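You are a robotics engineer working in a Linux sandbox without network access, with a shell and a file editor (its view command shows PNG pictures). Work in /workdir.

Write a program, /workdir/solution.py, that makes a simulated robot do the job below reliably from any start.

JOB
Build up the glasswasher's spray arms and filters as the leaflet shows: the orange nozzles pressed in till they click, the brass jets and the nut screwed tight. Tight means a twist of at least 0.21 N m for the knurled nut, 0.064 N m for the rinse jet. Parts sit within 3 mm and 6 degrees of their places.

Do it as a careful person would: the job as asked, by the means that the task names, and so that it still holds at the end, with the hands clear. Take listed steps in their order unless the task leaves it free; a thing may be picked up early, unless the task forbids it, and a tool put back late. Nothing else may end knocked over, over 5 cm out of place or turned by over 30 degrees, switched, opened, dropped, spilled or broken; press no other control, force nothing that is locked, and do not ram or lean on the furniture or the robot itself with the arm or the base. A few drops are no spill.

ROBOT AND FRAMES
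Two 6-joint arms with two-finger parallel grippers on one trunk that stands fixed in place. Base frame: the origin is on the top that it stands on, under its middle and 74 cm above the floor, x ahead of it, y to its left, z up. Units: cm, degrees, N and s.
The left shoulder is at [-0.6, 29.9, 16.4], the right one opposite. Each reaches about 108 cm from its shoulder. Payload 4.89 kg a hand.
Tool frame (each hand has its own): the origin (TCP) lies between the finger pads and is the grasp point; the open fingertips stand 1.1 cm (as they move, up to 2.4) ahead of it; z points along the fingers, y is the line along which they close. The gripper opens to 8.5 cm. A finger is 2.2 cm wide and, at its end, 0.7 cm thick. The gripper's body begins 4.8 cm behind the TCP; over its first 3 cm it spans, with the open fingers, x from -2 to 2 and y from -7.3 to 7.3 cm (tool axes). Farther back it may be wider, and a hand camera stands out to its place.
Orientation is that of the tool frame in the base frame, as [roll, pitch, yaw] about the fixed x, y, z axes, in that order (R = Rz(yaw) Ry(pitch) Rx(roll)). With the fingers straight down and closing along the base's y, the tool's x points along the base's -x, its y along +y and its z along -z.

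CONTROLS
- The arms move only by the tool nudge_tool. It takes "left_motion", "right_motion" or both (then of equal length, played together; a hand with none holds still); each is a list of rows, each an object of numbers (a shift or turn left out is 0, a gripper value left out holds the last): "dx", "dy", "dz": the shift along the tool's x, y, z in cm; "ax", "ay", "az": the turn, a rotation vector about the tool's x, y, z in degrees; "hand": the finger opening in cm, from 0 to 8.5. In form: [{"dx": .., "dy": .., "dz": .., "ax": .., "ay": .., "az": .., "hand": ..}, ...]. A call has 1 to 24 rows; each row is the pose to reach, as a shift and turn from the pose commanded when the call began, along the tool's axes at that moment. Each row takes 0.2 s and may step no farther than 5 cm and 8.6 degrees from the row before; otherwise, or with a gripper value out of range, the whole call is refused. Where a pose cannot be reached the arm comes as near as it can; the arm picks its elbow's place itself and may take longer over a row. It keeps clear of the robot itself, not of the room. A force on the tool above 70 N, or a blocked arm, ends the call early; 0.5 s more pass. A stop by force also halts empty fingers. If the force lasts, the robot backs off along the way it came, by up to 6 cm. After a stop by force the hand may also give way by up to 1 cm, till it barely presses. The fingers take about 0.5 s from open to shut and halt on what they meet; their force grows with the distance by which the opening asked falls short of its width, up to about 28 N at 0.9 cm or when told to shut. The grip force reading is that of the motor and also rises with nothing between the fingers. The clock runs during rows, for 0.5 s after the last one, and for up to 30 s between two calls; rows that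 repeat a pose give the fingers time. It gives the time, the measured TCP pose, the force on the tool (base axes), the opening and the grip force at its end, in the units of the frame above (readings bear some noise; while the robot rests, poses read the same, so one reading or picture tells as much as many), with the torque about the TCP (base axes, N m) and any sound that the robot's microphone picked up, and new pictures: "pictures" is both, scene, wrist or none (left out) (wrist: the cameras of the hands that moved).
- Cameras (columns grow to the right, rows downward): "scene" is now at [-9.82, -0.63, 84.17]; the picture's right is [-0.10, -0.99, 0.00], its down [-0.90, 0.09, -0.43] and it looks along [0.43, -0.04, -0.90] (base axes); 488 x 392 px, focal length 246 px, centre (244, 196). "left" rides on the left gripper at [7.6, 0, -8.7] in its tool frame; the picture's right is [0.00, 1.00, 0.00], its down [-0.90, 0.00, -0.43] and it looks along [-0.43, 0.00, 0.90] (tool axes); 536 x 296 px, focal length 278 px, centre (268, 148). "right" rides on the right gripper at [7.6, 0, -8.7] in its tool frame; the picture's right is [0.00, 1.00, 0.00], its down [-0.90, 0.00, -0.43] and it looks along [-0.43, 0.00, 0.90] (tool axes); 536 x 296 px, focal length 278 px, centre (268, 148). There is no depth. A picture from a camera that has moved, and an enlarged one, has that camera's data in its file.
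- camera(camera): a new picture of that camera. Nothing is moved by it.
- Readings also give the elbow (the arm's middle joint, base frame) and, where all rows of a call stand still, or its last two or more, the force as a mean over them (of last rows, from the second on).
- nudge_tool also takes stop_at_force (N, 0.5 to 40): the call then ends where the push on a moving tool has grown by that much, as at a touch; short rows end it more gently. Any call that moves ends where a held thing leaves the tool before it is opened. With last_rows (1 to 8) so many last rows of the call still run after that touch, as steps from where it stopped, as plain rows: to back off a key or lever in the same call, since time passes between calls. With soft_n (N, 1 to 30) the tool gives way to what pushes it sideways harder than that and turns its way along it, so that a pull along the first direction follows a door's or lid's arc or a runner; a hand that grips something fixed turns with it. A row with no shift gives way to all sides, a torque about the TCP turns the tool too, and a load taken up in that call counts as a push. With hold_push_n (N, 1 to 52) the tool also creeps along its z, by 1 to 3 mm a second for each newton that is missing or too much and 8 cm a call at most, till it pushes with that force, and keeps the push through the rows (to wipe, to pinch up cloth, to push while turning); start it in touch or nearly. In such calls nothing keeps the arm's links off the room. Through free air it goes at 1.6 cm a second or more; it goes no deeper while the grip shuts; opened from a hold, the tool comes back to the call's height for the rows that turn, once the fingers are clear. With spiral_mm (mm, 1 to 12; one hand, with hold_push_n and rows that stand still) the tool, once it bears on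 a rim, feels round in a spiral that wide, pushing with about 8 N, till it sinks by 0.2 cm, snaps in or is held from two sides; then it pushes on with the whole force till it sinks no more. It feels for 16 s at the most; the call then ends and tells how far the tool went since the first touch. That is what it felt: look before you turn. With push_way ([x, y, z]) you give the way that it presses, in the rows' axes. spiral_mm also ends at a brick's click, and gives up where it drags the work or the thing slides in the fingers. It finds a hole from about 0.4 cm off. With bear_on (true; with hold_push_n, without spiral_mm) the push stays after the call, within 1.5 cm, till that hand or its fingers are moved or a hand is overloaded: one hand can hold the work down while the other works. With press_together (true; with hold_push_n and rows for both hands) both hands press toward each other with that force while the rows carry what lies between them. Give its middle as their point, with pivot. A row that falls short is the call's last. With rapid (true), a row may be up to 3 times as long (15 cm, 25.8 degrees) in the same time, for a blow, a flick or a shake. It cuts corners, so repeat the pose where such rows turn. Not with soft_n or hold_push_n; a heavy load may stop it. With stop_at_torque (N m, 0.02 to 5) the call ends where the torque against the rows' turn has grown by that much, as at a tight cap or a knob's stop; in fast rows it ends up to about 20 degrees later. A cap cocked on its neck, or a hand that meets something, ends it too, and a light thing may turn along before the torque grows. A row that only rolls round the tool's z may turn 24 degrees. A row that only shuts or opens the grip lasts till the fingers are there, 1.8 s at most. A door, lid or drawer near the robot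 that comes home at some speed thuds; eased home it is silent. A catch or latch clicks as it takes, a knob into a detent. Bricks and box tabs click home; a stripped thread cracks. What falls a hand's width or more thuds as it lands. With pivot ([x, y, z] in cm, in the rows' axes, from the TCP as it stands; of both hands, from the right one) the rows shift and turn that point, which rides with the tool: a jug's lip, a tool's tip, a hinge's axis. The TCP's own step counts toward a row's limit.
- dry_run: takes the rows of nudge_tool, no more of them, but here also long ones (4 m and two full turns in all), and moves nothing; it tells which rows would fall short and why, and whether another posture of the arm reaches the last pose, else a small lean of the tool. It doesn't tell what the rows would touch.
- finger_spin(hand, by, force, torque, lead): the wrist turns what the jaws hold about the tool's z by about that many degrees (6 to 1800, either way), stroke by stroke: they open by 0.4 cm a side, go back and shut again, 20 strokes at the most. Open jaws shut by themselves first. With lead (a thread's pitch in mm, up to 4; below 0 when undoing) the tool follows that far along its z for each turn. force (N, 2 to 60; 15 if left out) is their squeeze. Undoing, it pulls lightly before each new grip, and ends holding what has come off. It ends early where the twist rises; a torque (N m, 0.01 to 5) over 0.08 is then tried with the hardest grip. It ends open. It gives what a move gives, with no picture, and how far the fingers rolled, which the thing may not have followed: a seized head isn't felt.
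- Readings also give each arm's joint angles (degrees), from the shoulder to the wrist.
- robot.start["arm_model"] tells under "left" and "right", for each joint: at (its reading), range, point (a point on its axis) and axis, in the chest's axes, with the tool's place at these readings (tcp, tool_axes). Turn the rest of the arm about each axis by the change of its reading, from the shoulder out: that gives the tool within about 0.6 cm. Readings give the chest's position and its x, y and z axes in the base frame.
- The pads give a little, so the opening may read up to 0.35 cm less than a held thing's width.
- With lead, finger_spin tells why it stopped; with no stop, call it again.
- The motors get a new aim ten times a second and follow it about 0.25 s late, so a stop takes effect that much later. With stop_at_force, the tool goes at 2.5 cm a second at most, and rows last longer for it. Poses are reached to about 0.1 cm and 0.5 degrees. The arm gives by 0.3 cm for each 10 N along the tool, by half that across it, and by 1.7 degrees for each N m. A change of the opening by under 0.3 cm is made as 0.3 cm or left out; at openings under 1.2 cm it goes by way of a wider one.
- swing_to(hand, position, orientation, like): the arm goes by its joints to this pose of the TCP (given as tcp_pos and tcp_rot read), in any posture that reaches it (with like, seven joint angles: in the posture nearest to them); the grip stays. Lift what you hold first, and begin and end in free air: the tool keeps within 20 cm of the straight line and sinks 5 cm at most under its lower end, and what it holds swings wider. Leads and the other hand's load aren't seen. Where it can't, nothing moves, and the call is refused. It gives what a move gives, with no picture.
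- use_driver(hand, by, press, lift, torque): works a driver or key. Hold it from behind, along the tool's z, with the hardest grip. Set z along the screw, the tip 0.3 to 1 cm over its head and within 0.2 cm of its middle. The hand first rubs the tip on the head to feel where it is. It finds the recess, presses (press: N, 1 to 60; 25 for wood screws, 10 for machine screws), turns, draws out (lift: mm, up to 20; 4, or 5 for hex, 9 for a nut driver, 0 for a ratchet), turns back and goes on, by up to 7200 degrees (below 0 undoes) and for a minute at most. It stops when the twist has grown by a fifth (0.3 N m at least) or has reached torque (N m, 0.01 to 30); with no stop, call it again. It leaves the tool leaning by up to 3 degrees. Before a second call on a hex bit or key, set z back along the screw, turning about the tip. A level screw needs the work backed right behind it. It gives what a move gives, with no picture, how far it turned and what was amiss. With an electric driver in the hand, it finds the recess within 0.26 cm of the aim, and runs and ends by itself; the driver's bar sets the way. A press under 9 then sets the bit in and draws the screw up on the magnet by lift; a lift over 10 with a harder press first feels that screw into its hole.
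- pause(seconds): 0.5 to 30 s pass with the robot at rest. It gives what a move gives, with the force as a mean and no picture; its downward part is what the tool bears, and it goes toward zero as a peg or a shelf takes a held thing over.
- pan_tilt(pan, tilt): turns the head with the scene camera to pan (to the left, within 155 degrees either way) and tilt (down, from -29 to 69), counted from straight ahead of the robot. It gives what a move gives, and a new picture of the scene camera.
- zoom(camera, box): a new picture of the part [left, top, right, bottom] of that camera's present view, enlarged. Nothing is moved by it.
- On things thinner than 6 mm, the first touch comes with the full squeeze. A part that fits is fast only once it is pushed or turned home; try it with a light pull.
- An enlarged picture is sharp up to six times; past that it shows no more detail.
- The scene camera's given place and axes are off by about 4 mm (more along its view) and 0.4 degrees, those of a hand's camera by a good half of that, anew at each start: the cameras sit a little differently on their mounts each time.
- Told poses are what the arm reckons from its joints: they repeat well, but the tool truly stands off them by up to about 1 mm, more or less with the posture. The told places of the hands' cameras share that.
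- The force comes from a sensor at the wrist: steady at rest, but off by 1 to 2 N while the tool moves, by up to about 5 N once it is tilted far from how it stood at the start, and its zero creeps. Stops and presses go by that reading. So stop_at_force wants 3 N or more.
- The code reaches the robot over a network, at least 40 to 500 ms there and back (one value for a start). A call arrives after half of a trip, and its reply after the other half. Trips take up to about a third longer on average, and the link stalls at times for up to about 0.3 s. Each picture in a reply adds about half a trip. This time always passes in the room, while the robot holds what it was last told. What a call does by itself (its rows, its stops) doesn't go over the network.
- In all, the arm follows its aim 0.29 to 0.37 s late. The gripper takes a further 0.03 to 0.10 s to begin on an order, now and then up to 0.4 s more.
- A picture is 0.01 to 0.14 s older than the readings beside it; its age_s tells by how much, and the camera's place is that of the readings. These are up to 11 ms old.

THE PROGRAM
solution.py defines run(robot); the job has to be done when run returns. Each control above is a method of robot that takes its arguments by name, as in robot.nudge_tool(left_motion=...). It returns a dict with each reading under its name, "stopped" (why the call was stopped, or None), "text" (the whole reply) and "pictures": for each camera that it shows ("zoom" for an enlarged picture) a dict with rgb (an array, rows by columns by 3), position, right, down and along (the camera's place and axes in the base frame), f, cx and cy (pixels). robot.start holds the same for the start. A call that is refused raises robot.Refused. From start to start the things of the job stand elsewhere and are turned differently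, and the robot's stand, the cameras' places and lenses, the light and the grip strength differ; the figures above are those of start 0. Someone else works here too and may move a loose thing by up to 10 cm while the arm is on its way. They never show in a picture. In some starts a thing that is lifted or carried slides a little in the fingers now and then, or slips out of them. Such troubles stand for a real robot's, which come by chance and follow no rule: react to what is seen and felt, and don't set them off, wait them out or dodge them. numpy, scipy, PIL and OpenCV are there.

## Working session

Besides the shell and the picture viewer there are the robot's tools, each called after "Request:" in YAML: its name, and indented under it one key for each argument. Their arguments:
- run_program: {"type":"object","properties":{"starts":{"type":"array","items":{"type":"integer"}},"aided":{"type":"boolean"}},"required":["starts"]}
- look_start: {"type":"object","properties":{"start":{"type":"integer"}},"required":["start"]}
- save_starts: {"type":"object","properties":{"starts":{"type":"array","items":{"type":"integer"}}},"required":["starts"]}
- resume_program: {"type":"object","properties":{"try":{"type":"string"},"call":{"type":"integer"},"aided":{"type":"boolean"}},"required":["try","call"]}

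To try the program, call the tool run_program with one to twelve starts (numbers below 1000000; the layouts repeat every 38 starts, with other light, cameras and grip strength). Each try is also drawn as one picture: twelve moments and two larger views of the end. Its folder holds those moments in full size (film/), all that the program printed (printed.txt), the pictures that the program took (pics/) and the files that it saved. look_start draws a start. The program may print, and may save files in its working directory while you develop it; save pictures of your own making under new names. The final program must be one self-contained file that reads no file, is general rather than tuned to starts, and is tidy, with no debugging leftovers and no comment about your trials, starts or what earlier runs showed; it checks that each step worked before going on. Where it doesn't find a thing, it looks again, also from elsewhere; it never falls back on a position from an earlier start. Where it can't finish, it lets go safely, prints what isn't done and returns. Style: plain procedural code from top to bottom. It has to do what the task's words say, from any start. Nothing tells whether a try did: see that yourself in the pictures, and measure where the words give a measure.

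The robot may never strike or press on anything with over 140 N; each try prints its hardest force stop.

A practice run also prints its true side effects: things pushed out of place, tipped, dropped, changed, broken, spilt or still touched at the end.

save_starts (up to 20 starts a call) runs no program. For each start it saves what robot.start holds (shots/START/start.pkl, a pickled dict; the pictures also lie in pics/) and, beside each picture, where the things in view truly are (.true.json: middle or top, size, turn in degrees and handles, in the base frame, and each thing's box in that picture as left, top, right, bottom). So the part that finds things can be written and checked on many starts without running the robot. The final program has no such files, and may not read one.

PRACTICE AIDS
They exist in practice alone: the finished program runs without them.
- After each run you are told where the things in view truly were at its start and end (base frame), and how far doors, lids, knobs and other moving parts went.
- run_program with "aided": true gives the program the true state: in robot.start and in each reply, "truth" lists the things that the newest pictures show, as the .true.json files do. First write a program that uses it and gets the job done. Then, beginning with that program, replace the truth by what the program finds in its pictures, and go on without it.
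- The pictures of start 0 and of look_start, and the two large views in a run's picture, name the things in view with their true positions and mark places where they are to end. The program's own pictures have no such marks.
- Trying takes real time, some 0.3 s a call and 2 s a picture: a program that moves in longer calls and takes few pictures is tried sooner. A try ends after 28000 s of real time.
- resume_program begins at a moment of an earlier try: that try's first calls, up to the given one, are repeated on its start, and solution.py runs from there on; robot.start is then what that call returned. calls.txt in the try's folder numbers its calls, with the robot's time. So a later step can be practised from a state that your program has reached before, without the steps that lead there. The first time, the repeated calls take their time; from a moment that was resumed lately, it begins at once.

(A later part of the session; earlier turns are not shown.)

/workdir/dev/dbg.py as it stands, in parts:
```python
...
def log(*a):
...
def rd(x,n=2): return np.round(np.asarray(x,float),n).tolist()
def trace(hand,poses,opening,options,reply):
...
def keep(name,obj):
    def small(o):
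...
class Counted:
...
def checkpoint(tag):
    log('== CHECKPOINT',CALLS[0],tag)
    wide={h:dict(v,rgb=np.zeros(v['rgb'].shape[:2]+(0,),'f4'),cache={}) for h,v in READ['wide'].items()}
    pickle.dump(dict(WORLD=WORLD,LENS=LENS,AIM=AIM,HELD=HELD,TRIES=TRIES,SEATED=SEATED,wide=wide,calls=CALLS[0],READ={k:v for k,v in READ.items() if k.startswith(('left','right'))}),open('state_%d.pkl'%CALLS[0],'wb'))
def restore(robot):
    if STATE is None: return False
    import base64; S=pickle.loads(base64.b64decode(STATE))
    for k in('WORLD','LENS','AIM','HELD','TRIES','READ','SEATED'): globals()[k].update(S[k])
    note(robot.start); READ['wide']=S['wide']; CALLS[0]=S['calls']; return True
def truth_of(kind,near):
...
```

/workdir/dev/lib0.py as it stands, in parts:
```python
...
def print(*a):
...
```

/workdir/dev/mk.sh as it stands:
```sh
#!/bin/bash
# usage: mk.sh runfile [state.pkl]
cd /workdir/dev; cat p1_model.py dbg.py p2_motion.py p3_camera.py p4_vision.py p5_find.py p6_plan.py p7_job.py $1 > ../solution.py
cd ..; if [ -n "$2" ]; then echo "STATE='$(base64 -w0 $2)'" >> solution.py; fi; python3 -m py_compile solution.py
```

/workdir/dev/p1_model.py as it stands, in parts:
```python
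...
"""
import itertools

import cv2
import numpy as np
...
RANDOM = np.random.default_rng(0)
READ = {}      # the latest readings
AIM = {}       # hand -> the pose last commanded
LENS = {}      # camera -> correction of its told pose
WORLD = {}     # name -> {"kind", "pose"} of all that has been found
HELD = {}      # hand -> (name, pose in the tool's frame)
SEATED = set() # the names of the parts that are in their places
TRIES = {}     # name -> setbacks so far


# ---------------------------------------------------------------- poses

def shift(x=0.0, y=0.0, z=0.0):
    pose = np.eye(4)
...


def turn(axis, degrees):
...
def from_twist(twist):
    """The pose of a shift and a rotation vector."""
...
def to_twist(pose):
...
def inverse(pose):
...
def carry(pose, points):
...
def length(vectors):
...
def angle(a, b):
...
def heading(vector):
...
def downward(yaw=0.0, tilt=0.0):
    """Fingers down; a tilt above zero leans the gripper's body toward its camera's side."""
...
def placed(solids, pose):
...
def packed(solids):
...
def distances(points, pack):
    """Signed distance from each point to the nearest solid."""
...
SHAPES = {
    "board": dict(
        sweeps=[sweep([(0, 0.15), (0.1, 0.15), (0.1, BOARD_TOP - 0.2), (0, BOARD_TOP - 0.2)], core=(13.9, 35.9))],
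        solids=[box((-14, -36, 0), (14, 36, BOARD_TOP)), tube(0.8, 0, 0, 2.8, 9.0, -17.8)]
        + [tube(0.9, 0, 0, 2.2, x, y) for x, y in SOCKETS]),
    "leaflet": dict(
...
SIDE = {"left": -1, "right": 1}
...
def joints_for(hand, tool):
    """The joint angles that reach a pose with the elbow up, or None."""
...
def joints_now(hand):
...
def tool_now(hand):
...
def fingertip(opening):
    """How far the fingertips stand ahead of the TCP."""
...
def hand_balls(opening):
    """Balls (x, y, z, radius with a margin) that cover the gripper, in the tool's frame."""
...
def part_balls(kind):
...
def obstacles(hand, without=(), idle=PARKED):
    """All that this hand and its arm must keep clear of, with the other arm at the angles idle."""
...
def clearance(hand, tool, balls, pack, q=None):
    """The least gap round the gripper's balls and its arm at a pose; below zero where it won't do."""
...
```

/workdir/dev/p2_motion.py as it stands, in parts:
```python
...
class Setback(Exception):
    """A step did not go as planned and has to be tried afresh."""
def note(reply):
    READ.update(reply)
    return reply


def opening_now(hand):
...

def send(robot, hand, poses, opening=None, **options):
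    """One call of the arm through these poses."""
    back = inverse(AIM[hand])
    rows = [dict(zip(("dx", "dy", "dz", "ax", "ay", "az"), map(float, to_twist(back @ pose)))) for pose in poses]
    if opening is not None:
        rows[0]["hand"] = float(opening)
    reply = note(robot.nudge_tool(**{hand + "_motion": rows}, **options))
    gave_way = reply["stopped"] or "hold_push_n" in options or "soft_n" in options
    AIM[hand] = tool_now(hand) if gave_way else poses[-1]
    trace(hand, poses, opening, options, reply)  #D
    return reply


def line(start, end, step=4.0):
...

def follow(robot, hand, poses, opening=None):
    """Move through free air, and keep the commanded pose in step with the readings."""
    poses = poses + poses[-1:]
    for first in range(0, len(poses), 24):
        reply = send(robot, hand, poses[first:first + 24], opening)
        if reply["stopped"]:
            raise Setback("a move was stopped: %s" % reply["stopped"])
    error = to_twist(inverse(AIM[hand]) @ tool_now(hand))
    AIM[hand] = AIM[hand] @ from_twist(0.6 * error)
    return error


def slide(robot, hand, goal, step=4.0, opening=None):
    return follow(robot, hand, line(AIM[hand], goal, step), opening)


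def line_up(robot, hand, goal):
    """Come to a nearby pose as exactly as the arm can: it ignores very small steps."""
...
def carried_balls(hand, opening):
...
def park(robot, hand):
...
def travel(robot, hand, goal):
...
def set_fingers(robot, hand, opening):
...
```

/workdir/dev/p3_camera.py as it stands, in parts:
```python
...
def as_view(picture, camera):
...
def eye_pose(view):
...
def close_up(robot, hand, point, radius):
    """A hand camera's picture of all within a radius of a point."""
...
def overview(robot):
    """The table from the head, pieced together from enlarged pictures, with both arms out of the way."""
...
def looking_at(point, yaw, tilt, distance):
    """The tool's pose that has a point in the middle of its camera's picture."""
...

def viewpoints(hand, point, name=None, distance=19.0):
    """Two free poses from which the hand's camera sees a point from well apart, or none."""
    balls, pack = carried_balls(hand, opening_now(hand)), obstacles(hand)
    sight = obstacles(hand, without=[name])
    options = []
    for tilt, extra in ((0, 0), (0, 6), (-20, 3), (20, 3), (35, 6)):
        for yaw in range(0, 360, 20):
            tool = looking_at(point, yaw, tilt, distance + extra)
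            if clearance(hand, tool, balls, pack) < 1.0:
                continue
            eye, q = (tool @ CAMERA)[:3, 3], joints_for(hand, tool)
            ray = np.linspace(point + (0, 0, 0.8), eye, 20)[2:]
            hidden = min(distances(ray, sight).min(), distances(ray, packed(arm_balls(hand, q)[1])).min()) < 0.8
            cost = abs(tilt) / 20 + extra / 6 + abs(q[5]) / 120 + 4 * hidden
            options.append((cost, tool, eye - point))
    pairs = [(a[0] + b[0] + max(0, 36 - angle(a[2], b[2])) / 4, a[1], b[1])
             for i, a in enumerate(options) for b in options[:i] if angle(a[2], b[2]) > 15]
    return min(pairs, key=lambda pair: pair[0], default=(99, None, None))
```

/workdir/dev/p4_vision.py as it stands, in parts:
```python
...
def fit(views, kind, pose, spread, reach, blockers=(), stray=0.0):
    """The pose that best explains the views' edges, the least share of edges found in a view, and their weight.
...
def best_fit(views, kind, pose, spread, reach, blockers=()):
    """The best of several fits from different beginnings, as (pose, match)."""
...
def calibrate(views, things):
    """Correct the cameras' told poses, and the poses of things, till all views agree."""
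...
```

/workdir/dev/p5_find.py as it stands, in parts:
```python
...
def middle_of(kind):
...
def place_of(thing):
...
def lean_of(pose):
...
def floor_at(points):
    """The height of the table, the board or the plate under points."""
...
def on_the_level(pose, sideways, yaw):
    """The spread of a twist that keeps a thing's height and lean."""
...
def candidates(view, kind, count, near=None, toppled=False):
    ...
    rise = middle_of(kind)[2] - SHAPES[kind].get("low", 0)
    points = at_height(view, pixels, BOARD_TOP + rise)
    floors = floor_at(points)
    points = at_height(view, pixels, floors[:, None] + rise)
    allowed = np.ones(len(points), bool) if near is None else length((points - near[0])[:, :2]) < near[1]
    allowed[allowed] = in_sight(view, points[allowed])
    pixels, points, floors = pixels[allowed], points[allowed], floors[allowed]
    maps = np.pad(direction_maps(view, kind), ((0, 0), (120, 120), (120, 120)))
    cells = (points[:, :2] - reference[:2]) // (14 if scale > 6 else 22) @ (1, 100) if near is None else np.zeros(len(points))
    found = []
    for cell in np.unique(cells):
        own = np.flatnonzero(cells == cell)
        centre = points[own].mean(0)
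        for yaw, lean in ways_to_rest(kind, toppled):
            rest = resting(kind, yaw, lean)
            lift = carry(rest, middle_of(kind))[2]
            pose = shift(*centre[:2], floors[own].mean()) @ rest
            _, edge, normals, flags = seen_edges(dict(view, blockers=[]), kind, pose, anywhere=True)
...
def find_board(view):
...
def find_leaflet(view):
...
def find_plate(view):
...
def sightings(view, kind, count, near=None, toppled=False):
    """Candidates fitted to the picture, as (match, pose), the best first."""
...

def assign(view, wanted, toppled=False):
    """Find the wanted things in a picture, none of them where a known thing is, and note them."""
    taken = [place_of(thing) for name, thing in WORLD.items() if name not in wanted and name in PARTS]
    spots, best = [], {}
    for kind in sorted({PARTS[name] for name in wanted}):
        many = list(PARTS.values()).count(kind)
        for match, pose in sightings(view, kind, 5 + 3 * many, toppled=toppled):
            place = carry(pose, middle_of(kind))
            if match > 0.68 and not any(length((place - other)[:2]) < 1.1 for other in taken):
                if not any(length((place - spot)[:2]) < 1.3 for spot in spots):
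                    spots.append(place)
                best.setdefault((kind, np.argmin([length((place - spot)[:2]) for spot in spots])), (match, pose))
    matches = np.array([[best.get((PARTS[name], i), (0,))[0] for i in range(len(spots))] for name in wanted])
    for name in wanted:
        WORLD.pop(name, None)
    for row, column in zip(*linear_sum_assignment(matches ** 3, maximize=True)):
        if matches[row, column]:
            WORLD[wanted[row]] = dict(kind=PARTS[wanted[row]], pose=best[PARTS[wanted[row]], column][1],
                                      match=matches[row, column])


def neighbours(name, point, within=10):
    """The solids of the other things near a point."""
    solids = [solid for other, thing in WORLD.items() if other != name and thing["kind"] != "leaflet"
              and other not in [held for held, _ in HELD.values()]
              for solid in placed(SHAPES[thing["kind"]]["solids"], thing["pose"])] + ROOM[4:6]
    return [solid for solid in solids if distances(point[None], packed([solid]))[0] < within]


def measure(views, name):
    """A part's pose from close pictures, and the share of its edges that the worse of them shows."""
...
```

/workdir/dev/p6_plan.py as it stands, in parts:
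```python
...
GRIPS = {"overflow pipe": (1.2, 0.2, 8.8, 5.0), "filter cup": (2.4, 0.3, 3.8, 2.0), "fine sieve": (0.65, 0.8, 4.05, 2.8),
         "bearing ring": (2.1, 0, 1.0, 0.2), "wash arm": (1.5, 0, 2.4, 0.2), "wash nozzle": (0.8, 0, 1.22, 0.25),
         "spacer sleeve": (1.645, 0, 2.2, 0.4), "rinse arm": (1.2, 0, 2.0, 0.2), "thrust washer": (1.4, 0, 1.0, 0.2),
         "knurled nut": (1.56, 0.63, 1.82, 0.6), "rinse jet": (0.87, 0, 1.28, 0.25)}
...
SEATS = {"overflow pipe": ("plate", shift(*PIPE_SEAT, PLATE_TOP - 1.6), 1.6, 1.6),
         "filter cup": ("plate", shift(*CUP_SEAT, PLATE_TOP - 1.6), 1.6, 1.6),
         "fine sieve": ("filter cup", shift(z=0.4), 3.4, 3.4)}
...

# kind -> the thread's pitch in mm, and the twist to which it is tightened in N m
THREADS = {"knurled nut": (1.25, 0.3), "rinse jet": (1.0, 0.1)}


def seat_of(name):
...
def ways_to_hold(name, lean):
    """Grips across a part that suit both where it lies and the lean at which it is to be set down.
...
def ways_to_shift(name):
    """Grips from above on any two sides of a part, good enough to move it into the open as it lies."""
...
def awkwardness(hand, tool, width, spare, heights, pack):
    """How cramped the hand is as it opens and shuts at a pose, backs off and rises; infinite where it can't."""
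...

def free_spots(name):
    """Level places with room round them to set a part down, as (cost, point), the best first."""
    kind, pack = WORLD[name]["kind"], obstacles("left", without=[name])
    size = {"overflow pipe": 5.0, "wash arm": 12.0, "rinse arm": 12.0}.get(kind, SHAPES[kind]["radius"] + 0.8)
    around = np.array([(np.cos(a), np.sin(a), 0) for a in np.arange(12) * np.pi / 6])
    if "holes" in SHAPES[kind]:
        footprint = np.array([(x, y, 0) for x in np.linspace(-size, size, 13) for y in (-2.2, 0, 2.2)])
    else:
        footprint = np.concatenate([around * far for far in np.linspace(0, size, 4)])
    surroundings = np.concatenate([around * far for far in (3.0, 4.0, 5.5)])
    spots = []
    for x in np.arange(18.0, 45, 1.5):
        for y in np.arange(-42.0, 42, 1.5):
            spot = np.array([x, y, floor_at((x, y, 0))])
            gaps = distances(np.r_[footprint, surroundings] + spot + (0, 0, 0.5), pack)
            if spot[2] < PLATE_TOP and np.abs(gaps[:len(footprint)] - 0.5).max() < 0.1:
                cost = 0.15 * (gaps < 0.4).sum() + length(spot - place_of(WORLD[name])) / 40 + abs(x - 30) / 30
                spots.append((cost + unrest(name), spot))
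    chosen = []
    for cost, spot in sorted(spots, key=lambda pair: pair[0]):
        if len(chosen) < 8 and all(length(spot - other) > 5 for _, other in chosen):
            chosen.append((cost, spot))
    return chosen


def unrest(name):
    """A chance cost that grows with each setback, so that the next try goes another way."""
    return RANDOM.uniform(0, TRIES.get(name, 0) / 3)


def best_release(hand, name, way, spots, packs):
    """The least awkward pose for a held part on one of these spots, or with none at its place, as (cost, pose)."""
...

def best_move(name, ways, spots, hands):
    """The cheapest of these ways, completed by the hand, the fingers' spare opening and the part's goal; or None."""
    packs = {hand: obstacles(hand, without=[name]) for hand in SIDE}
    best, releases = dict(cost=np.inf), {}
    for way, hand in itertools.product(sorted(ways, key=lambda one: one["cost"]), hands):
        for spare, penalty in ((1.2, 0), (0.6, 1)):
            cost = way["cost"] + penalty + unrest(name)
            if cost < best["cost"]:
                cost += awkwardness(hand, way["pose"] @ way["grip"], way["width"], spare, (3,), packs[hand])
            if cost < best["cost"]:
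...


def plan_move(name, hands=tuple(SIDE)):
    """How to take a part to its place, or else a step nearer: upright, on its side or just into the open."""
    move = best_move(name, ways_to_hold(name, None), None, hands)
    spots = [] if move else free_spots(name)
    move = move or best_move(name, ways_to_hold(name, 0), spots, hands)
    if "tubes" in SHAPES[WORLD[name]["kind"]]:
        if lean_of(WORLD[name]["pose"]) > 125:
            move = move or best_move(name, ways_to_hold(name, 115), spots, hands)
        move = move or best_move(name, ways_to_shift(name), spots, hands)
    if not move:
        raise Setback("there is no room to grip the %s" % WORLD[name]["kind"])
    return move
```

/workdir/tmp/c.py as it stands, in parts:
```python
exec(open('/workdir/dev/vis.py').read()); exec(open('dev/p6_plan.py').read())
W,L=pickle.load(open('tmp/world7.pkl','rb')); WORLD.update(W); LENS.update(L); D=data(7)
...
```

```bash
cd /workdir; cp -r dev tmp/dev_backup1; python3 - <<'E'
import re
def sub(f,a,b,n=1):
    s=open(f).read(); assert s.count(a)>=1,(f,a); open(f,'w').write(s.replace(a,b) if n==0 else s.replace(a,b,n))
# ---- p1
sub('dev/p1_model.py','''READ = {}      # the latest readings
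AIM = {}       # hand -> the pose last commanded
LENS = {}      # camera -> correction of its told pose
WORLD = {}     # name -> {"kind", "pose"} of all that has been found
HELD = {}      # hand -> (name, pose in the tool's frame)
SEATED = set() # the names of the parts that are in their places
TRIES = {}     # name -> setbacks so far
''','''READ = {}      # the latest readings
HEARD = []     # the snaps and clicks so far
AIM = {}       # hand -> the pose last commanded
ASKED = {}     # hand -> the opening last commanded
LENS = {}      # camera -> correction of its told pose
WORLD = {}     # name -> {"kind", "pose"} of all that has been found
HELD = {}      # hand -> (name, pose in the tool's frame)
SEATED = {}    # name -> how far a part that is in its place still stands proud
DONE = set()   # the names of the parts that are home and fast
TRIES = {}     # name -> setbacks so far
REFUTED = []   # (kind, point) where a close look did not find that kind
''')
# ---- p2
sub('dev/p2_motion.py','''    READ.update(reply)
    return reply
''','''    READ.update(reply)
    HEARD.extend(re.findall(r"heard:.*(snap|click)", reply.get("text", "")))
    return reply
''')
sub('dev/p1_model.py','import itertools\n','import itertools\nimport re\n')
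sub('dev/p2_motion.py','''def send(robot''','''def grips_something(hand):
    return opening_now(hand) > ASKED[hand] + 0.5


def send(robot''')
sub('dev/p2_motion.py','''        rows[0]["hand"] = float(opening)
''','''        ASKED[hand] = rows[0]["hand"] = float(np.clip(opening, 0, 8.5))
''')
sub('dev/p2_motion.py','''    trace(hand, poses, opening, options, reply)  #D
''','''    trace(hand, poses, opening, options, reply)  #D
    if hand in HELD and not grips_something(hand):
        raise Setback("the %s slipped from the fingers" % PARTS[HELD[hand][0]])
''')
sub('dev/p2_motion.py','''def follow(robot, hand, poses, opening=None):''','''def follow(robot, hand, poses):''')
sub('dev/p2_motion.py','''poses[first:first + 24], opening)''','''poses[first:first + 24])''')
sub('dev/p2_motion.py','''def slide(robot, hand, goal, step=4.0, opening=None):
    return follow(robot, hand, line(AIM[hand], goal, step), opening)
''','''def slide(robot, hand, goal, step=4.0):
    follow(robot, hand, line(AIM[hand], goal, step))


def feel_toward(robot, hand, goal, force, step):
    """Move slowly toward a pose; tells whether a push of that force ended the move."""
    poses = line(AIM[hand], goal, step) + [goal]
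    return any(send(robot, hand, poses[first:first + 24], stop_at_force=force)["stopped"]
               for first in range(0, len(poses), 24))
''')
# ---- p3
sub('dev/p3_camera.py','''def viewpoints(''','''def unrest(name):
    """A chance cost that grows with each setback, so that the next try goes another way."""
    return RANDOM.uniform(0, TRIES.get(name, 0) / 2)


def viewpoints(''')
sub('dev/p3_camera.py','''abs(q[5]) / 120 + 4 * hidden''','''abs(q[5]) / 120 + 4 * hidden + 2 * unrest(name)''')
sub('dev/p3_camera.py','''    """Two free poses from which the hand's camera sees a point from well apart, or none."""''','''    """Two free poses from which the hand's camera sees a point from well apart, as (cost, poses)."""''')
sub('dev/p3_camera.py','''max(0, 36 - angle(a[2], b[2])) / 4, a[1], b[1])''','''max(0, 36 - angle(a[2], b[2])) / 4, [a[1], b[1]])''')
sub('dev/p3_camera.py','''default=(99, None, None))
''','''default=(99, []))


def look_round(robot, point, radius, distance, name=None, favoured=None):
    """Move the better placed hand to two sides of a point, and give a close picture at each."""
    options = {hand: viewpoints(hand, point, name, distance) for hand in SIDE if hand not in HELD}
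    hand = min(options, key=lambda either: options[either][0] + 3 * (either != favoured))
    for tool in options[hand][1]:
        travel(robot, hand, tool)
        yield close_up(robot, hand, point, radius)
''')
# ---- p6
sub('dev/p6_plan.py','''def unrest(name):
    """A chance cost that grows with each setback, so that the next try goes another way."""
    return RANDOM.uniform(0, TRIES.get(name, 0) / 3)


''','')
sub('dev/p6_plan.py','''# kind -> the thread's pitch in mm, and the twist to which it is tightened in N m
THREADS = {"knurled nut": (1.25, 0.3), "rinse jet": (1.0, 0.1)}
''','''# kind -> how far over its place it comes to bear before it is pressed or screwed home
PROUD = {"wash nozzle": 0.3, "knurled nut": 0.75, "rinse jet": 0.34}

# kind -> the twist to which it is screwed in, and the twist that it then has to withstand, in N m
THREADS = {"knurled nut": (0.3, 0.25), "rinse jet": (0.1, 0.085)}
PITCH = 0.125
''')
sub('dev/p6_plan.py','''def plan_move(name, hands=tuple(SIDE)):
    """How to take a part to its place, or else a step nearer: upright, on its side or just into the open."""
    move = best_move(name, ways_to_hold(name, None), None, hands)
    spots = [] if move else free_spots(name)
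    move = move or best_move(name, ways_to_hold(name, 0), spots, hands)
    if "tubes" in SHAPES[WORLD[name]["kind"]]:
        if lean_of(WORLD[name]["pose"]) > 125:
            move = move or best_move(name, ways_to_hold(name, 115), spots, hands)
        move = move or best_move(name, ways_to_shift(name), spots, hands)
    if not move:
        raise Setback("there is no room to grip the %s" % WORLD[name]["kind"])
    return move
''','''def plan_move(name, to_place):
    """How to take a part to its place, or else a step nearer: upright, on its side or just into the open."""
    move = to_place and best_move(name, ways_to_hold(name, None), None)
    spots = [] if move else free_spots(name)
    move = move or best_move(name, ways_to_hold(name, 0), spots)
    if "tubes" in SHAPES[PARTS[name]]:
        if lean_of(WORLD[name]["pose"]) > 125:
            move = move or best_move(name, ways_to_hold(name, 115), spots)
        move = move or best_move(name, ways_to_shift(name), spots)
    return move
''')
sub('dev/p6_plan.py','def best_move(name, ways, spots, hands):','def best_move(name, ways, spots):')
sub('dev/p6_plan.py','''key=lambda one: one["cost"]), hands):''','''key=lambda one: one["cost"]), SIDE):''')
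sub('dev/p6_plan.py','''def free_spots(name):
    """Level places with room round them to set a part down, as (cost, point), the best first."""''','''def free_spots(name, avoid=None):
    """Level places with room round them to set a part down, as (cost, point), the best first."""''')
sub('dev/p6_plan.py','''def free_spots(name, avoid=None):''','''def free_spots(name):''')
# ---- p5
sub('dev/p5_find.py','''    cells = (points[:, :2] - reference[:2]) // (14 if scale > 6 else 22) @ (1, 100) if near is None else np.zeros(len(points))
''','''    cell_size = length(eye_pose(view)[:3, 3] - reference) / (6 if scale > 6 else 3)
    cells = np.rint((points - reference)[:, :2] / cell_size) @ (1, 100)
''')
s=open('dev/p5_find.py').read()
a=s.index('def assign('); b=s.index('def neighbours(')
s=s[:a]+'''def assign(view, wanted, near=None):
    """Find the wanted parts in a picture, none of them where a known part is, and note them."""
    eye = eye_pose(view)[:3, 3]
    taken = [place_of(thing) for name, thing in WORLD.items() if name not in wanted and name in PARTS]
    spots, best = [], {}
    for kind in sorted({PARTS[name] for name in wanted}):
        names = [name for name in PARTS if PARTS[name] == kind]
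        for match, pose in sightings(view, kind, 5 + 3 * len(names), near, any(map(TRIES.get, names))):
            place = carry(pose, middle_of(kind))
            ray = (eye - place) / length(eye - place)
            match *= 0.85 ** sum(other == kind and length(place - point) < 1.5 for other, point in REFUTED)
            if match > 0.68 and not any(length(np.cross(ray, other - place)) < 1.1 for other in taken):
                if not any(length((place - spot)[:2]) < 1.3 for spot in spots):
                    spots.append(place)
                best.setdefault((kind, np.argmin([length((place - spot)[:2]) for spot in spots])), (match, pose))
    matches = np.array([[best.get((PARTS[name], i), (0,))[0] for i in range(len(spots))] for name in wanted])
    for name in wanted:
        WORLD.pop(name, None)
    for row, column in zip(*linear_sum_assignment(matches ** 3, maximize=True)):
        if matches[row, column]:
            WORLD[wanted[row]] = dict(kind=PARTS[wanted[row]], pose=best[PARTS[wanted[row]], column][1])
            WORLD[wanted[row]]["match"] = matches[row, column]  #D


'''+s[b:]
open('dev/p5_find.py','w').write(s)
E
cat > dev/p7_job.py <<'E'


# ---------------------------------------------------------------- looking closely

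def size_of(kind):
    shape = SHAPES[kind]
    return 12.3 if "holes" in shape else np.hypot(shape["radius"], (shape["high"] - shape["low"]) / 2)


def reseat():
    for name in SEATS:
        if name in SEATED:
            WORLD[name] = dict(kind=PARTS[name], pose=seat_of(name) @ shift(z=SEATED[name]))


def calibrate_hand(robot, hand):
    """Find how a hand's camera sits on its mount, from the plate seen all round; gives the plate's pose."""
    point, views = carry(WORLD["plate"]["pose"], (0, 0, 7)), []
    for yaw, tilt in ((-150, 0), (-90, 10), (-30, -25), (0, 15), (30, 0), (90, -10), (150, 0)):
        tool = looking_at(point, yaw + 10 * unrest("plate"), tilt, 26)
        if clearance(hand, tool, hand_balls(8.5), obstacles(hand)) > 1:
            travel(robot, hand, tool)
            views.append(close_up(robot, hand, point, 12))
    if len(views) < 3:
        raise Setback("there is no room to look at the plate")
    plate = dict(kind="plate", pose=fit(views, "plate", WORLD["plate"]["pose"], [0.6, 0.6, 0, 0, 0, 1], 1.5)[0])
    calibrate(views, [(plate, [0.5, 0.5, 0.03, 0.03, 0.03, 1])])
    if fit(views, "plate", plate["pose"], [0.1, 0.1, 0, 0, 0, 0.1], 0)[1] < 0.4:
        raise Setback("the pictures of the plate don't agree")
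    return plate["pose"]


def first_survey(robot):
    """Find the board, the leaflet and the plate, correct all three cameras on the plate, and find the parts."""
    LENS.clear()
    view = overview(robot)
    find_board(view)
    find_leaflet(view)
    find_plate(view)
    left, right = (calibrate_hand(robot, hand) for hand in SIDE)
    if length(left[:3, 3] - right[:3, 3]) > 0.5:
        raise Setback("the two hands don't agree on where the plate is")
    WORLD["plate"]["pose"] = left @ from_twist(to_twist(inverse(left) @ right) / 2)
    calibrate([view], [(WORLD["plate"], [0.01] * 6), (WORLD["board"], [1, 1, 0.03, 0.03, 0.03, 1])])
    find_leaflet(view)
    assign(view, list(PARTS))


def survey_again(robot, suspect):
    """Find the plate and the loose parts anew; what the head can't see is taken to lie where it lay."""
    view = overview(robot)
    fitted = [solid for name in SEATED for solid in placed(SHAPES[PARTS[name]]["solids"], WORLD[name]["pose"])]
    pose, match = best_fit([view], "plate", WORLD["plate"]["pose"], [0.4, 0.4, 0, 0, 0, 1], 1.0, fitted)
    log("survey plate", rd(to_twist(inverse(WORLD["plate"]["pose"]) @ pose)), rd(match))  #D
    if match < 0.5:
        find_plate(view)
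    elif length(pose[:3, 3] - WORLD["plate"]["pose"][:3, 3]) > 0.3:
        WORLD["plate"]["pose"] = pose
    reseat()
    loose = [name for name in PARTS if name not in SEATED]
    before = [WORLD[name] for name in loose if name in WORLD and name != suspect]
    if loose:
        assign(view, loose)
    for thing in before:
        missing = [name for name in loose if name not in WORLD and PARTS[name] == thing["kind"]]
        if missing and all(length(place_of(thing) - place_of(WORLD[name])) > 1.3 for name in PARTS if name in WORLD):
            WORLD[missing[0]] = thing
    log("survey", {n: rd(place_of(WORLD[n]), 1) + [rd(WORLD[n].get("match", 0))] if n in WORLD else None for n in loose})  #D


def search(robot, name):
    """Take a known part of the same kind, or else look over the table with the hands' cameras."""
    for other in PARTS:
        if PARTS[other] == PARTS[name] and other in WORLD and other not in SEATED:
            WORLD[name] = WORLD.pop(other)
            return
    for x, y in itertools.product((13, 28, 43, 55), (0, -15, 15, -30, 30, -45, 45)):
        point = np.array([x, y, floor_at((x, y, 0))], float)
        for view in look_round(robot, point, 11, 27):
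            assign(view, [name], (point, 11))
            if name in WORLD:
                return
    raise Setback("the %s is nowhere to be seen" % PARTS[name])


def locate(robot, name, hand=None):
    """Measure a loose part from two sides, if possible with this hand."""
    kind, point = PARTS[name], place_of(WORLD[name])
    views = list(look_round(robot, point, size_of(kind) + 1.2, 18 + size_of(kind) / 2, name, hand))
    if not views:
        raise Setback("there is no room to look at the %s" % kind)
    pose, match = measure(views, name)
    log("located", name, rd(carry(pose, middle_of(kind))), rd(lean_of(pose)), rd(match))  #D
    if match < 0.7: keep("loc_%04d" % READ["clock"], dict(views=views, name=name, world=WORLD, lens=LENS))  #D
    if match < 0.55:
        REFUTED.append((kind, point))
        raise Setback("the %s is not where it was" % kind)
    WORLD[name]["pose"] = pose


def look_again(robot, hand, name):
    """A part's pose as the hand sees it from where it is."""
    thing = WORLD[name]
    kind, pose, point = thing["kind"], thing["pose"], place_of(thing)
    view = close_up(robot, hand, point, size_of(kind) + 0.8)
    spread = on_the_level(pose, 0.2, 1.0 if "holes" in SHAPES[kind] else 3.0)
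    pose, match = best_fit([view], kind, pose, spread + np.r_[[0.02] * 3, 0.3, 0.3, 0], 0.5, neighbours(name, point))
    log("again", rd(to_twist(inverse(thing["pose"]) @ pose)), rd(match))  #D
    if match < 0.55:
        raise Setback("the %s has moved" % kind)
    return pose


def check_hold(robot, hand):
    """Measure how the held part sits in the fingers; tells whether it was plainly seen."""
    name, in_hand = HELD[hand]
    kind, pose = PARTS[name], tool_now(hand) @ in_hand
    view = close_up(robot, hand, carry(pose, middle_of(kind)), min(size_of(kind), 6.0) + 0.8)
    for slack in (1, 2.5):
        spread = [0.3 * slack, 0.12, 0.2 * slack, 1, 5 * slack, 0.5 * ("holes" in SHAPES[kind])]
        seen, match = best_fit([view], kind, pose, spread, 0.7 * slack)
        log("hold", rd(to_twist(inverse(pose) @ seen)), rd(match))  #D
        if match > 0.55:
            HELD[hand] = name, inverse(tool_now(hand)) @ seen
            return True
    return False


def refit(views, name, point, spread, reach):
    """Fit the plate, or a part on it, anew."""
    thing, blockers = WORLD[name], neighbours(name, point, 16)
    for hand, (held, in_hand) in HELD.items():
        blockers += placed(SHAPES[PARTS[held]]["solids"], tool_now(hand) @ in_hand)
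    pose, match = best_fit(views, thing["kind"], thing["pose"], spread, reach, blockers)
    log("refit", name, rd(carry(pose @ inverse(thing["pose"]), point) - point, 3), rd(to_twist(inverse(thing["pose"]) @ pose)[3:]), rd(match))  #D
    if match < 0.45:
        raise Setback("the %s is not where it was" % thing["kind"])
    thing["pose"] = pose


def check_seat(robot, hand, name):
    """Measure the thing that takes a part: first as a whole, then close round the part's place."""
    carrier, _, rim, _ = SEATS[name]
    mouth = (0, 0, rim + SHAPES[PARTS[name]]["low"])
    point = carry(seat_of(name), mouth)
    view = close_up(robot, hand, point, 12)
    refit([view], "plate", point, [0.4, 0.4, 0, 0, 0, 0.5], 1.0)
    reseat()
    loose = carrier != "plate"
    if loose:
        refit([view], carrier, point, [0.15, 0.15, 0.05, 0.5, 0.5, 1.5], 0.6)
    point = carry(seat_of(name), mouth)
    view = close_up(robot, hand, point, 3.2)
    refit([view], carrier, point, [0.15, 0.15, 0.02 * loose, 0.1 * loose, 0.1 * loose, 0.1], 0.35)


def seen_in_place(robot, hand, name):
    """Whether the hand's camera shows a part where it is taken to sit."""
    kind, pose, point = PARTS[name], WORLD[name]["pose"], place_of(WORLD[name])
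    view = close_up(robot, hand, point, min(size_of(kind), 6.0) + 1.0)
    spread = [0.15, 0.15, 0.05, 1, 1, 1.0 * ("holes" in SHAPES[kind])]
    seen, match = best_fit([view], kind, pose, spread, 0.4, neighbours(name, point))
    off = to_twist(inverse(pose) @ seen)
    log("in place?", name, rd(off), rd(match))  #D
    return match > 0.5 and length(off[:3]) < 0.4 and length(off[3:]) < 5


# ---------------------------------------------------------------- picking up and setting down

def close_on(robot, hand, tool, width, kind):
    """Feel the last bit of the way to a grip, and shut the fingers."""
    slide(robot, hand, tool @ shift(z=-2.5), 1.5)
    if feel_toward(robot, hand, tool, 5, 0.25):
        raise Setback("the fingers met something on the way to the %s" % kind)
    set_fingers(robot, hand, width - 1.5)
    if not grips_something(hand):
        raise Setback("the fingers missed the %s" % kind)


def lift_clear(robot, hand):
    """Raise the held part straight up, off the spindle or out of a recess if it is there."""
    name, in_hand = HELD[hand]
    rise = 3.0
    if SEATS[name][0] in WORLD:
        off = (tool_now(hand) @ in_hand - seat_of(name))[:3, 3]
        if length(off[:2]) < 2.5:
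            rise = max(rise, SEATS[name][3] + 2 - off[2])
    if feel_toward(robot, hand, shift(z=rise) @ AIM[hand], 18, 0.45):
        let_go(robot, hand)
        raise Setback("the %s is held fast" % PARTS[name])


def pick_up(robot, name, move):
    hand, width = move["hand"], move["width"]
    log("PLAN", name, hand, "final" if move["final"] else rd(move["goal"][:3, 3]), "lean", rd(lean_of(move["goal"]), 0), "slant", rd(180 - lean_of(move["pose"] @ move["grip"]), 0), rd(180 - lean_of(move["goal"] @ move["grip"]), 0), "spare", move["spare"], "cost", rd(move["cost"]))  #D
    set_fingers(robot, hand, width + move["spare"])
    travel(robot, hand, move["pose"] @ move["grip"] @ shift(z=-5))
    WORLD[name]["pose"] = look_again(robot, hand, name) @ inverse(WORLD[name]["pose"]) @ move["pose"]
    close_on(robot, hand, WORLD[name]["pose"] @ move["grip"], width, PARTS[name])
    HELD[hand] = name, inverse(move["grip"])
    lift_clear(robot, hand)


def let_go(robot, hand):
    name, in_hand = HELD.pop(hand)
    WORLD[name]["pose"] = tool_now(hand) @ in_hand
    set_fingers(robot, hand, opening_now(hand) + 0.7)
    slide(robot, hand, AIM[hand] @ shift(z=-5), 0.5)


def set_down(robot, hand, goal):
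    travel(robot, hand, shift(z=3) @ goal @ inverse(HELD[hand][1]))
    planned = goal @ inverse(HELD[hand][1])
    if lean_of(goal) < 1:
        check_hold(robot, hand)
    tool = goal @ inverse(HELD[hand][1])
    if angle(tool[:3, 2], planned[:3, 2]) > 12:
        tool = planned
    slide(robot, hand, shift(z=2.5) @ tool, 0.8)
    if not feel_toward(robot, hand, shift(z=0.5) @ tool, 4, 0.2):
        feel_toward(robot, hand, shift(z=-0.5) @ tool, 3, 0.06)
    log("set down", rd(tool_now(hand)[2, 3] - tool[2, 3]))  #D
    let_go(robot, hand)


def make_room(robot, name):
    """Move the nearest loose part that can be gripped away from one that can't."""
    point = place_of(WORLD[name])
    gaps = {other: distances(point[None], packed(placed(SHAPES[PARTS[other]]["solids"], WORLD[other]["pose"])))[0]
            for other in PARTS if other in WORLD and other != name and other not in SEATED}
    for other in sorted(gaps, key=lambda one: gaps[one] + 2 * unrest(name)):
        if gaps[other] < 9:
            locate(robot, other)
            move = plan_move(other, False)
            if move:
                pick_up(robot, other, move)
                return set_down(robot, move["hand"], move["goal"])
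    raise Setback("there is no room to grip the %s" % PARTS[name])


# ---------------------------------------------------------------- putting a part in its place

def beside(hand, name, tool):
    """A free pose near one over a part's place, from which the camera sees that place past the fingers."""
    balls, pack = carried_balls(hand, opening_now(hand)), obstacles(hand)
    level = turn("z", heading(tool[:3, 1]) - 90)
    offsets = [(2.5, y, 2.5) for y in (4.5, -4.5)] * ("holes" in SHAPES[PARTS[name]])
    offsets = offsets or [(size_of(PARTS[name]) / 2 + 0.5, y, z) for z in (2.5, 4, 6) for y in (0, 2, -2)]
    options = [shift(*carry(level, offset)) @ tool for offset in offsets]
    return max(options, key=lambda pose: min(1.0, clearance(hand, pose, balls, pack)) + unrest(name) / 4)


def lower(robot, hand, name, tool):
    """Lower a held part toward its place, giving way and feeling round where it sticks; tells whether it went in."""
    kind, rim = PARTS[name], SEATS[name][2]
    enough = min(PROUD.get(kind, 0) + 0.25, (PROUD.get(kind, 0) + rim) / 2)
    height, felt_round = np.inf, False
    for _ in range(8):
        for low, step in ((rim + 0.3, 0.2), (rim - 0.6, 0.06), (0.3, 0.25), (-0.8, 0.06)):
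            drop = AIM[hand][2, 3] - tool[2, 3] - low
            if drop > 0.15 and feel_toward(robot, hand, shift(z=-drop) @ AIM[hand], 3 if kind in THREADS else 6, step):
                break
        before, height = height, tool_now(hand)[2, 3] - tool[2, 3]
        log("  at", rd(tool_now(hand)[:3, 3] - tool[:3, 3], 3), READ[hand + "_wrist_force"])  #D
        if height < enough:
            return height > -0.6
        if before - height < 0.1:
            if felt_round:
                break
            felt_round = True
            send(robot, hand, [AIM[hand]] * 2, hold_push_n=8, spiral_mm=3, push_way=(-AIM[hand][2, :3]).tolist())
    return False


def start_thread(robot, hand):
    """Give the held part its first turn, and tell by a light pull whether the thread has taken."""
    start, in_hand = AIM[hand], HELD[hand][1]
    poses = [start @ in_hand @ shift(z=-PITCH * a / 360) @ turn("z", -a) @ inverse(in_hand) for a in range(8, 121, 8)]
    poses = list(itertools.takewhile(lambda pose: joints_for(hand, pose) is not None, poses))
    send(robot, hand, poses or [start], stop_at_torque=0.1)
    turned = AIM[hand]
    taken = feel_toward(robot, hand, shift(z=0.5) @ turned, 4, 0.06)
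    log("  thread taken", taken, rd(tool_now(hand)[2, 3] - turned[2, 3]), READ[hand + "_wrist_force"])  #D
    if taken:
        slide(robot, hand, turned)
    return taken


def insert(robot, hand, goal):
    """Bring the held part into its place; a nozzle is pressed in and a thread is started before it is let go."""
    name, snaps = HELD[hand][0], len(HEARD)
    kind, free, spin = PARTS[name], SEATS[name][3], inverse(seat_of(name)) @ goal
    for _ in range(3):
        travel(robot, hand, beside(hand, name, shift(z=free) @ seat_of(name) @ spin @ inverse(HELD[hand][1])))
        if not check_hold(robot, hand):
            raise Setback("the %s is askew in the fingers" % kind)
        check_seat(robot, hand, name)
        tool = seat_of(name) @ spin @ inverse(HELD[hand][1])
        if clearance(hand, shift(z=0.1) @ tool, hand_balls(opening_now(hand)), obstacles(hand)) < 0:
            raise Setback("the %s has slid too far in the fingers" % kind)
        slide(robot, hand, shift(z=free + 2) @ tool, 1.5)
        line_up(robot, hand, shift(z=free + 0.4) @ tool)
        if lower(robot, hand, name, tool) and (kind not in THREADS or start_thread(robot, hand)):
            break
        lift_clear(robot, hand)
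    else:
        raise Setback("the %s won't go in" % kind)
    if kind == "wash nozzle" and len(HEARD) == snaps:
        press_till_snap(robot, hand)
    SEATED[name] = 0.0 if len(HEARD) > snaps else PROUD.get(kind, 0.0)
    let_go(robot, hand)
    reseat()
    if not seen_in_place(robot, hand, name):
        del SEATED[name]
        raise Setback("the %s is not seen in its place" % kind)


def press_till_snap(robot, hand):
    """Press down in small steps till a snap is heard or the push is firm; tells whether it snapped."""
    start, snaps, rest = AIM[hand], len(HEARD), READ[hand + "_wrist_force"][2]
    for depth in np.arange(0.3, 1.9, 0.15):
        send(robot, hand, [shift(z=-depth) @ start] * 2)
        if len(HEARD) > snaps or READ[hand + "_wrist_force"][2] - rest > 24:
            break
    log("  pressed", rd(depth), rd(tool_now(hand)[:3, 3] - start[:3, 3]), READ[hand + "_wrist_force"], len(HEARD) - snaps)  #D
    slide(robot, hand, shift(z=0.1) @ tool_now(hand))
    return len(HEARD) > snaps


# ---------------------------------------------------------------- making parts fast

def come_over(robot, name, tips, width, sweep_=0):
    """Bring the better placed hand over a point for its fingertips, with room to turn; gives the hand and its goal."""
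    options = []
    for hand, yaw in itertools.product(SIDE, range(0, 360, 15 if "tubes" in SHAPES[PARTS[name]] else 180)):
        tool, pack = tips @ downward(yaw) @ shift(z=-fingertip(width)), obstacles(hand, without=[name])
        cost = awkwardness(hand, tool, width, 1.6, (), pack) + unrest(name) + length(tool[:3, 3] - AIM[hand][:3, 3]) / 50
        if cost < np.inf:
            turned = [tool @ turn("z", a) for a in np.linspace(-sweep_, sweep_, 9)]
            cost += sum(clearance(hand, pose, hand_balls(width + 1.6), pack) < 0.03 for pose in turned)
            options.append((cost, hand, tool))
    if not options:
        raise Setback("there is no room over the %s" % PARTS[name])
    _, hand, tool = min(options, key=lambda option: option[0])
    set_fingers(robot, hand, width + 1.6)
    travel(robot, hand, tool @ shift(z=-5))
    return hand, tool


def press_home(robot, name):
    """Press on a nozzle with shut fingertips till it snaps in or is felt to be home."""
    hand, tool = come_over(robot, name, seat_of(name) @ shift(z=SHAPES[PARTS[name]]["high"]), 0)
    tool = shift(*(look_again(robot, hand, name) - WORLD[name]["pose"])[:2, 3]) @ tool
    set_fingers(robot, hand, 0)
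    slide(robot, hand, shift(z=1.5) @ tool, 1.5)
    touched = feel_toward(robot, hand, shift(z=-0.6) @ tool, 4, 0.08)
    home = touched and (press_till_snap(robot, hand) or tool_now(hand)[2, 3] - tool[2, 3] < 0.15)
    log("  press home", touched, home, rd(tool_now(hand)[2, 3] - tool[2, 3]))  #D
    slide(robot, hand, shift(z=5) @ tool, 1.0)
    if not home:
        raise Setback("a nozzle did not click in")
    SEATED[name] = 0.0


def withstands(robot, hand, twist):
    """Grip what lies between the fingers and twist it by degrees; tells whether it holds against that twist."""
    start, width, rest = AIM[hand], opening_now(hand), READ[hand + "_wrist_torque"][2]
    set_fingers(robot, hand, 0)
    for degrees in np.arange(1.0, 24, 1.0):
        send(robot, hand, [start @ turn("z", degrees)] * 3)
        reached = READ[hand + "_wrist_torque"][2] - rest
        if reached >= twist:
            break
    log("  twist", degrees, rd(reached), "rest", rest)  #D
    set_fingers(robot, hand, width)
    return reached >= twist


def screw_home(robot, name):
    """Screw a started part in till the twist rises, and check its depth and that it is tight."""
    kind, half_width, lowest = PARTS[name], GRIPS[PARTS[name]][0], GRIPS[PARTS[name]][3]
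    hand, tool = come_over(robot, name, seat_of(name) @ shift(z=lowest), 2 * half_width, 100)
    tool = shift(*(look_again(robot, hand, name) - WORLD[name]["pose"])[:2, 3]) @ tool
    slide(robot, hand, shift(z=SEATED[name] + 2) @ tool, 1.5)
    if feel_toward(robot, hand, shift(z=SEATED[name]) @ tool, 5, 0.25):
        raise Setback("the fingers met something on the way to the %s" % kind)
    for _ in range(4):
        turns = np.clip(SEATED[name] / PITCH + 1, 1, 5)
        reply = note(robot.finger_spin(hand=hand, by=float(360 * turns), lead=10 * PITCH, torque=THREADS[kind][0]))
        AIM[hand] = tool_now(hand)
        height = AIM[hand][2, 3] - tool[2, 3]
        log("  spun", rd(AIM[hand][:3, 3] - tool[:3, 3]), rd(joints_now(hand)[5]), READ[hand + "_wrist_force"])  #D
        SEATED[name] = max(0.0, height)
        if height < 0:
            slide(robot, hand, shift(z=-height) @ AIM[hand])
        if reply["stopped"] and height < 0.3 and withstands(robot, hand, THREADS[kind][1]):
            SEATED[name] = 0.0
            break
    else:
        raise Setback("the %s did not come tight" % kind)
    slide(robot, hand, AIM[hand] @ shift(z=-5), 1.0)


def straighten(robot, name):
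    """Pinch an arm near its end, so that it turns within its play to where the leaflet shows it."""
    end = max((9, -9), key=lambda x: -carry(seat_of(name), (x, 0, 0))[0])
    width = 2 * GRIPS[PARTS[name]][0]
    hand, tool = come_over(robot, name, seat_of(name) @ shift(end, 0, 0.3), width)
    close_on(robot, hand, tool, width, PARTS[name])
    set_fingers(robot, hand, width + 1.6)
    slide(robot, hand, AIM[hand] @ shift(z=-5), 1.0)


# ---------------------------------------------------------------- the job

def height_in_place(name):
    """How far over its place a part sits, if it is in it; else None."""
    off = inverse(seat_of(name)) @ WORLD[name]["pose"]
    turned = "holes" in SHAPES[PARTS[name]] and abs(off[1, 0]) > 0.1
    if length(off[:2, 3]) < 0.4 and lean_of(off) < 5 and off[2, 3] < PROUD.get(PARTS[name], 0) + 0.25 and not turned:
        return max(0.01, off[2, 3]) if PARTS[name] in PROUD else 0.0
    return None


def bring(robot, name):
    """Make one move that brings a part nearer to its place."""
    if name not in WORLD:
        search(robot, name)
    move = plan_move(name, True)
    locate(robot, name, move and move["hand"])
    if height_in_place(name) is not None:
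        SEATED[name] = height_in_place(name)
        return reseat()
    move = plan_move(name, True)
    if not move:
        return make_room(robot, name)
    pick_up(robot, name, move)
    (insert if move["final"] else set_down)(robot, move["hand"], move["goal"])


def fit_part(robot, name):
    for _ in range(6):
        if name not in SEATED:
            bring(robot, name)
    if name not in SEATED:
        raise Setback("the %s could not be brought to its place" % PARTS[name])
    if PARTS[name] in THREADS:
        screw_home(robot, name)
    elif SEATED[name]:
        press_home(robot, name)
    reseat()
    DONE.add(name)


def free_hands(robot):
    """After a setback, set down what is still held and draw both hands back."""
    for hand in SIDE:
        AIM[hand] = tool_now(hand)
        if hand in HELD and not grips_something(hand):
            name, in_hand = HELD.pop(hand)
            WORLD[name]["pose"] = AIM[hand] @ in_hand
        if hand in HELD:
            name, in_hand = HELD[hand]
            lift_clear(robot, hand)
            pose = WORLD[name]["pose"]
            foot = np.r_[pose[:2, 3], carry(pose, part_balls(PARTS[name])[:, :3])[:, 2].min()]
            rest = shift(*-foot) @ pose if "tubes" in SHAPES[PARTS[name]] else np.eye(4)
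            way = dict(grip=inverse(in_hand), width=opening_now(hand), rest=rest)
            goal = best_release(hand, name, way, free_spots(name), {one: obstacles(one) for one in SIDE})[1]
            set_down(robot, hand, pose if goal is None else goal)
        elif AIM[hand][2, 3] < 25:
            if grips_something(hand):
                set_fingers(robot, hand, opening_now(hand) + 0.7)
            back = AIM[hand] @ shift(z=-4)
            feel_toward(robot, hand, back if joints_for(hand, back) is not None else shift(z=4) @ AIM[hand], 15, 0.45)


def recover(robot, name):
    """Free the hands and find everything anew; a part last had near its place is first looked for there."""
    free_hands(robot)
    near = (name in WORLD and name in PARTS and name not in SEATED
            and length((WORLD[name]["pose"] - seat_of(name))[:2, 3]) < 2)
    survey_again(robot, name)
    if near:
        elsewhere = WORLD.get(name)
        for height in (PROUD.get(PARTS[name], 0), SEATS[name][2]):
            WORLD[name] = dict(kind=PARTS[name], pose=seat_of(name) @ shift(z=height))
            try:
                return locate(robot, name)
            except Setback:
                del WORLD[name]
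        if elsewhere:
            WORLD[name] = elsewhere


def persist(robot, name, step, *arguments):
    """Do a step, putting things in order and trying afresh after each setback; tells whether it was done."""
    upset = False
    for _ in range(10):
        try:
            if upset:
                recover(robot, name) if "plate" in WORLD and name != "plate" else free_hands(robot)
                upset = False
            step(robot, *arguments)
            return True
        except (Setback, robot.Refused) as setback:
            print("%s: %s" % (name, setback))
            log("SETBACK", name, setback)  #D
            TRIES[name], upset = TRIES.get(name, 0) + 1, True
    return False


def review(robot):
    """Look over the finished work: set the arms straight, and note which parts are not seen in their places."""
    for _ in range(4):
        point = carry(WORLD["plate"]["pose"], (0, 0, 8))
        views = list(look_round(robot, point, 14, 28))
        refit(views, "plate", point, [0.4, 0.4, 0, 0, 0, 0.5], 1.0)
        reseat()
        askew = []
        for arm in ("wash arm", "rinse arm"):
            refit(views, arm, point, [0.15, 0.15, 0.05, 0.5, 0.5, 1.5], 0.6)
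            askew += [arm] * (abs(heading((inverse(seat_of(arm)) @ WORLD[arm]["pose"])[:3, 0])) > 0.6)
        if not askew:
            break
        for arm in askew:
            straighten(robot, arm)
    unseen = [name for name in PARTS if name not in COVERED]
    for view in look_round(robot, point, 14, 28):
        unseen = [name for name in unseen if not seen_in_place(robot, view["camera"], name)]
    for name in unseen:
        del SEATED[name]
        DONE.remove(name)


def begin(robot):
    note(robot.start)
    READ["wide"] = {hand: as_view(robot.start["pictures"][hand], hand) for hand in SIDE}
    for hand in SIDE:
        AIM[hand], ASKED[hand] = tool_now(hand), opening_now(hand)
        slide(robot, hand, shift(z=max(0, 45 - AIM[hand][2, 3])) @ AIM[hand])


def finish(robot):
    for hand in SIDE:
        park(robot, hand)


COVERED = ("bearing ring", "spacer sleeve", "thrust washer")
ORDER = (["overflow pipe", "filter cup", "fine sieve", "bearing ring", "wash arm"]
         + ["wash nozzle %d" % i for i in range(1, 7)] + ["spacer sleeve", "rinse arm", "thrust washer", "knurled nut"]
         + ["rinse jet %d" % i for i in range(1, 5)])
E
cat > dev/t8.py <<'E'
def run(robot):
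    robot=Counted(robot)
    if not restore(robot):
        begin(robot)
        if not persist(robot,"plate",first_survey): return
        log({n:rd(w['pose'][:3,3],1) for n,w in WORLD.items() if n not in PARTS},'missing',[n for n in PARTS if n not in WORLD]); checkpoint('survey')
    for name in ORDER:
        if name in DONE: continue
        if not persist(robot,name,fit_part,name): print('NOT DONE',name); return
        checkpoint(name)
    persist(robot,'review',review); finish(robot); log('END',[n for n in PARTS if n not in DONE])
E
python3 - <<'E'
s=open('/workdir/dev/dbg.py').read()
s=s.replace("SEATED=SEATED,","SEATED=SEATED,DONE=DONE,ASKED=ASKED,").replace("""    for k in('WORLD','LENS','AIM','HELD','TRIES','READ','SEATED'): globals()[k].update(S[k])
""","""    if isinstance(S['SEATED'],set): S['DONE']=set(S['SEATED']); S['SEATED']={n:0. for n in S['SEATED']}; S['ASKED']={h:0. if h in S['HELD'] else 8.5 for h in SIDE}
    for k in('WORLD','LENS','AIM','HELD','TRIES','READ','SEATED','DONE','ASKED'): globals()[k].update(S[k])
""")
open('/workdir/dev/dbg.py','w').write(s)
E
cat > dev/t9.py <<'E'
def run(robot):
    robot=Counted(robot); restore(robot); hand='left'
    AIM[hand]=tool_now(hand); A=AIM[hand]
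    for k in range(3):
        t=feel_toward(robot,hand,shift(z=.5)@AIM[hand],4,.06); log('pull',t,rd(tool_now(hand)[2,3]-A[2,3]),READ['left_wrist_force'])
        feel_toward(robot,hand,shift(z=-1)@AIM[hand],3,.06); log('down',rd(tool_now(hand)[2,3]-A[2,3]),READ['left_wrist_force'])
        if k==0: send(robot,hand,[AIM[hand]@turn('z',a) for a in (8,16,24,30)])
        if k==1: log(start_thread(robot,hand))
    name=HELD[hand][0]; SEATED[name]=PROUD[PARTS[name]]; let_go(robot,hand); reseat(); log(seen_in_place(robot,hand,name)); screw_home(robot,name)
E
dev/mk.sh t9.py runs/020_start0/state_336.pkl; echo ok
```

```text
ok
```

Request:
resume_program:
  try: "020_start0"
  call: 336
  aided: true

```text
start 0: the program ran to its end; ended at 1086 s after 24 calls; force stops 0; side effects: none; picture: runs/022_start0/film.png
truly, at the start (base frame, cm): sump plate middle [30.9, 2.5, 8.9], turned -90.0 degrees; overflow pipe middle [41.7, -17.8, 5.7], turned -95.0 degrees; bearing ring middle [27.7, -29.2, 1.7], turned -12.0 degrees; wash arm middle [27.6, 20.1, 2.4], turned 179.0 degrees; spacer sleeve middle [37.0, -37.4, 1.1], turned -79.0 degrees; rinse arm middle [40.1, 31.5, 2.2], turned 5.0 degrees; thrust washer middle [53.2, -29.4, 0.5], turned 111.0 degrees; knurled nut middle [16.9, -18.7, 2.2], turned 53.0 degrees; wash nozzle middle [19.4, 26.7, 2.0], turned 1.0 degrees; spray arm leaflet middle [56.4, 1.0, 13.3], turned -90.0 degrees; blue parts board middle [30.5, 1.0, 1.4], turned -90.0 degrees
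truly, at the end (base frame, cm): sump plate middle [30.9, 2.6, 8.9], turned -90.0 degrees; filter cup middle [25.7, 12.1, 4.9], turned -167.0 degrees; fine sieve middle [25.7, 12.1, 5.5], turned 35.0 degrees; overflow pipe middle [24.3, -8.9, 7.5], turned -64.0 degrees; bearing ring middle [30.8, 2.6, 7.1], turned 32.0 degrees; wash arm middle [30.9, 2.6, 8.8], turned 89.0 degrees; spacer sleeve middle [30.9, 2.6, 11.1], turned -35.0 degrees; rinse arm middle [30.9, 2.6, 13.2], turned -2.0 degrees; thrust washer middle [30.9, 2.6, 14.6], turned 151.0 degrees; knurled nut middle [30.9, 2.6, 16.1], turned -19.0 degrees; wash nozzle middle [15.3, -3.0, 0.8], turned 36.0 degrees; wash nozzle middle [19.4, 26.8, 2.0], turned 82.0 degrees; wash nozzle middle [9.6, 3.2, 0.8], turned 7.0 degrees; wash nozzle middle [30.8, -1.9, 9.4], turned 11.0 degrees; wash nozzle middle [10.2, 15.8, 0.8], turned -56.0 degrees; wash nozzle middle [15.3, -27.0, 1.2], turned 67.0 degrees
```

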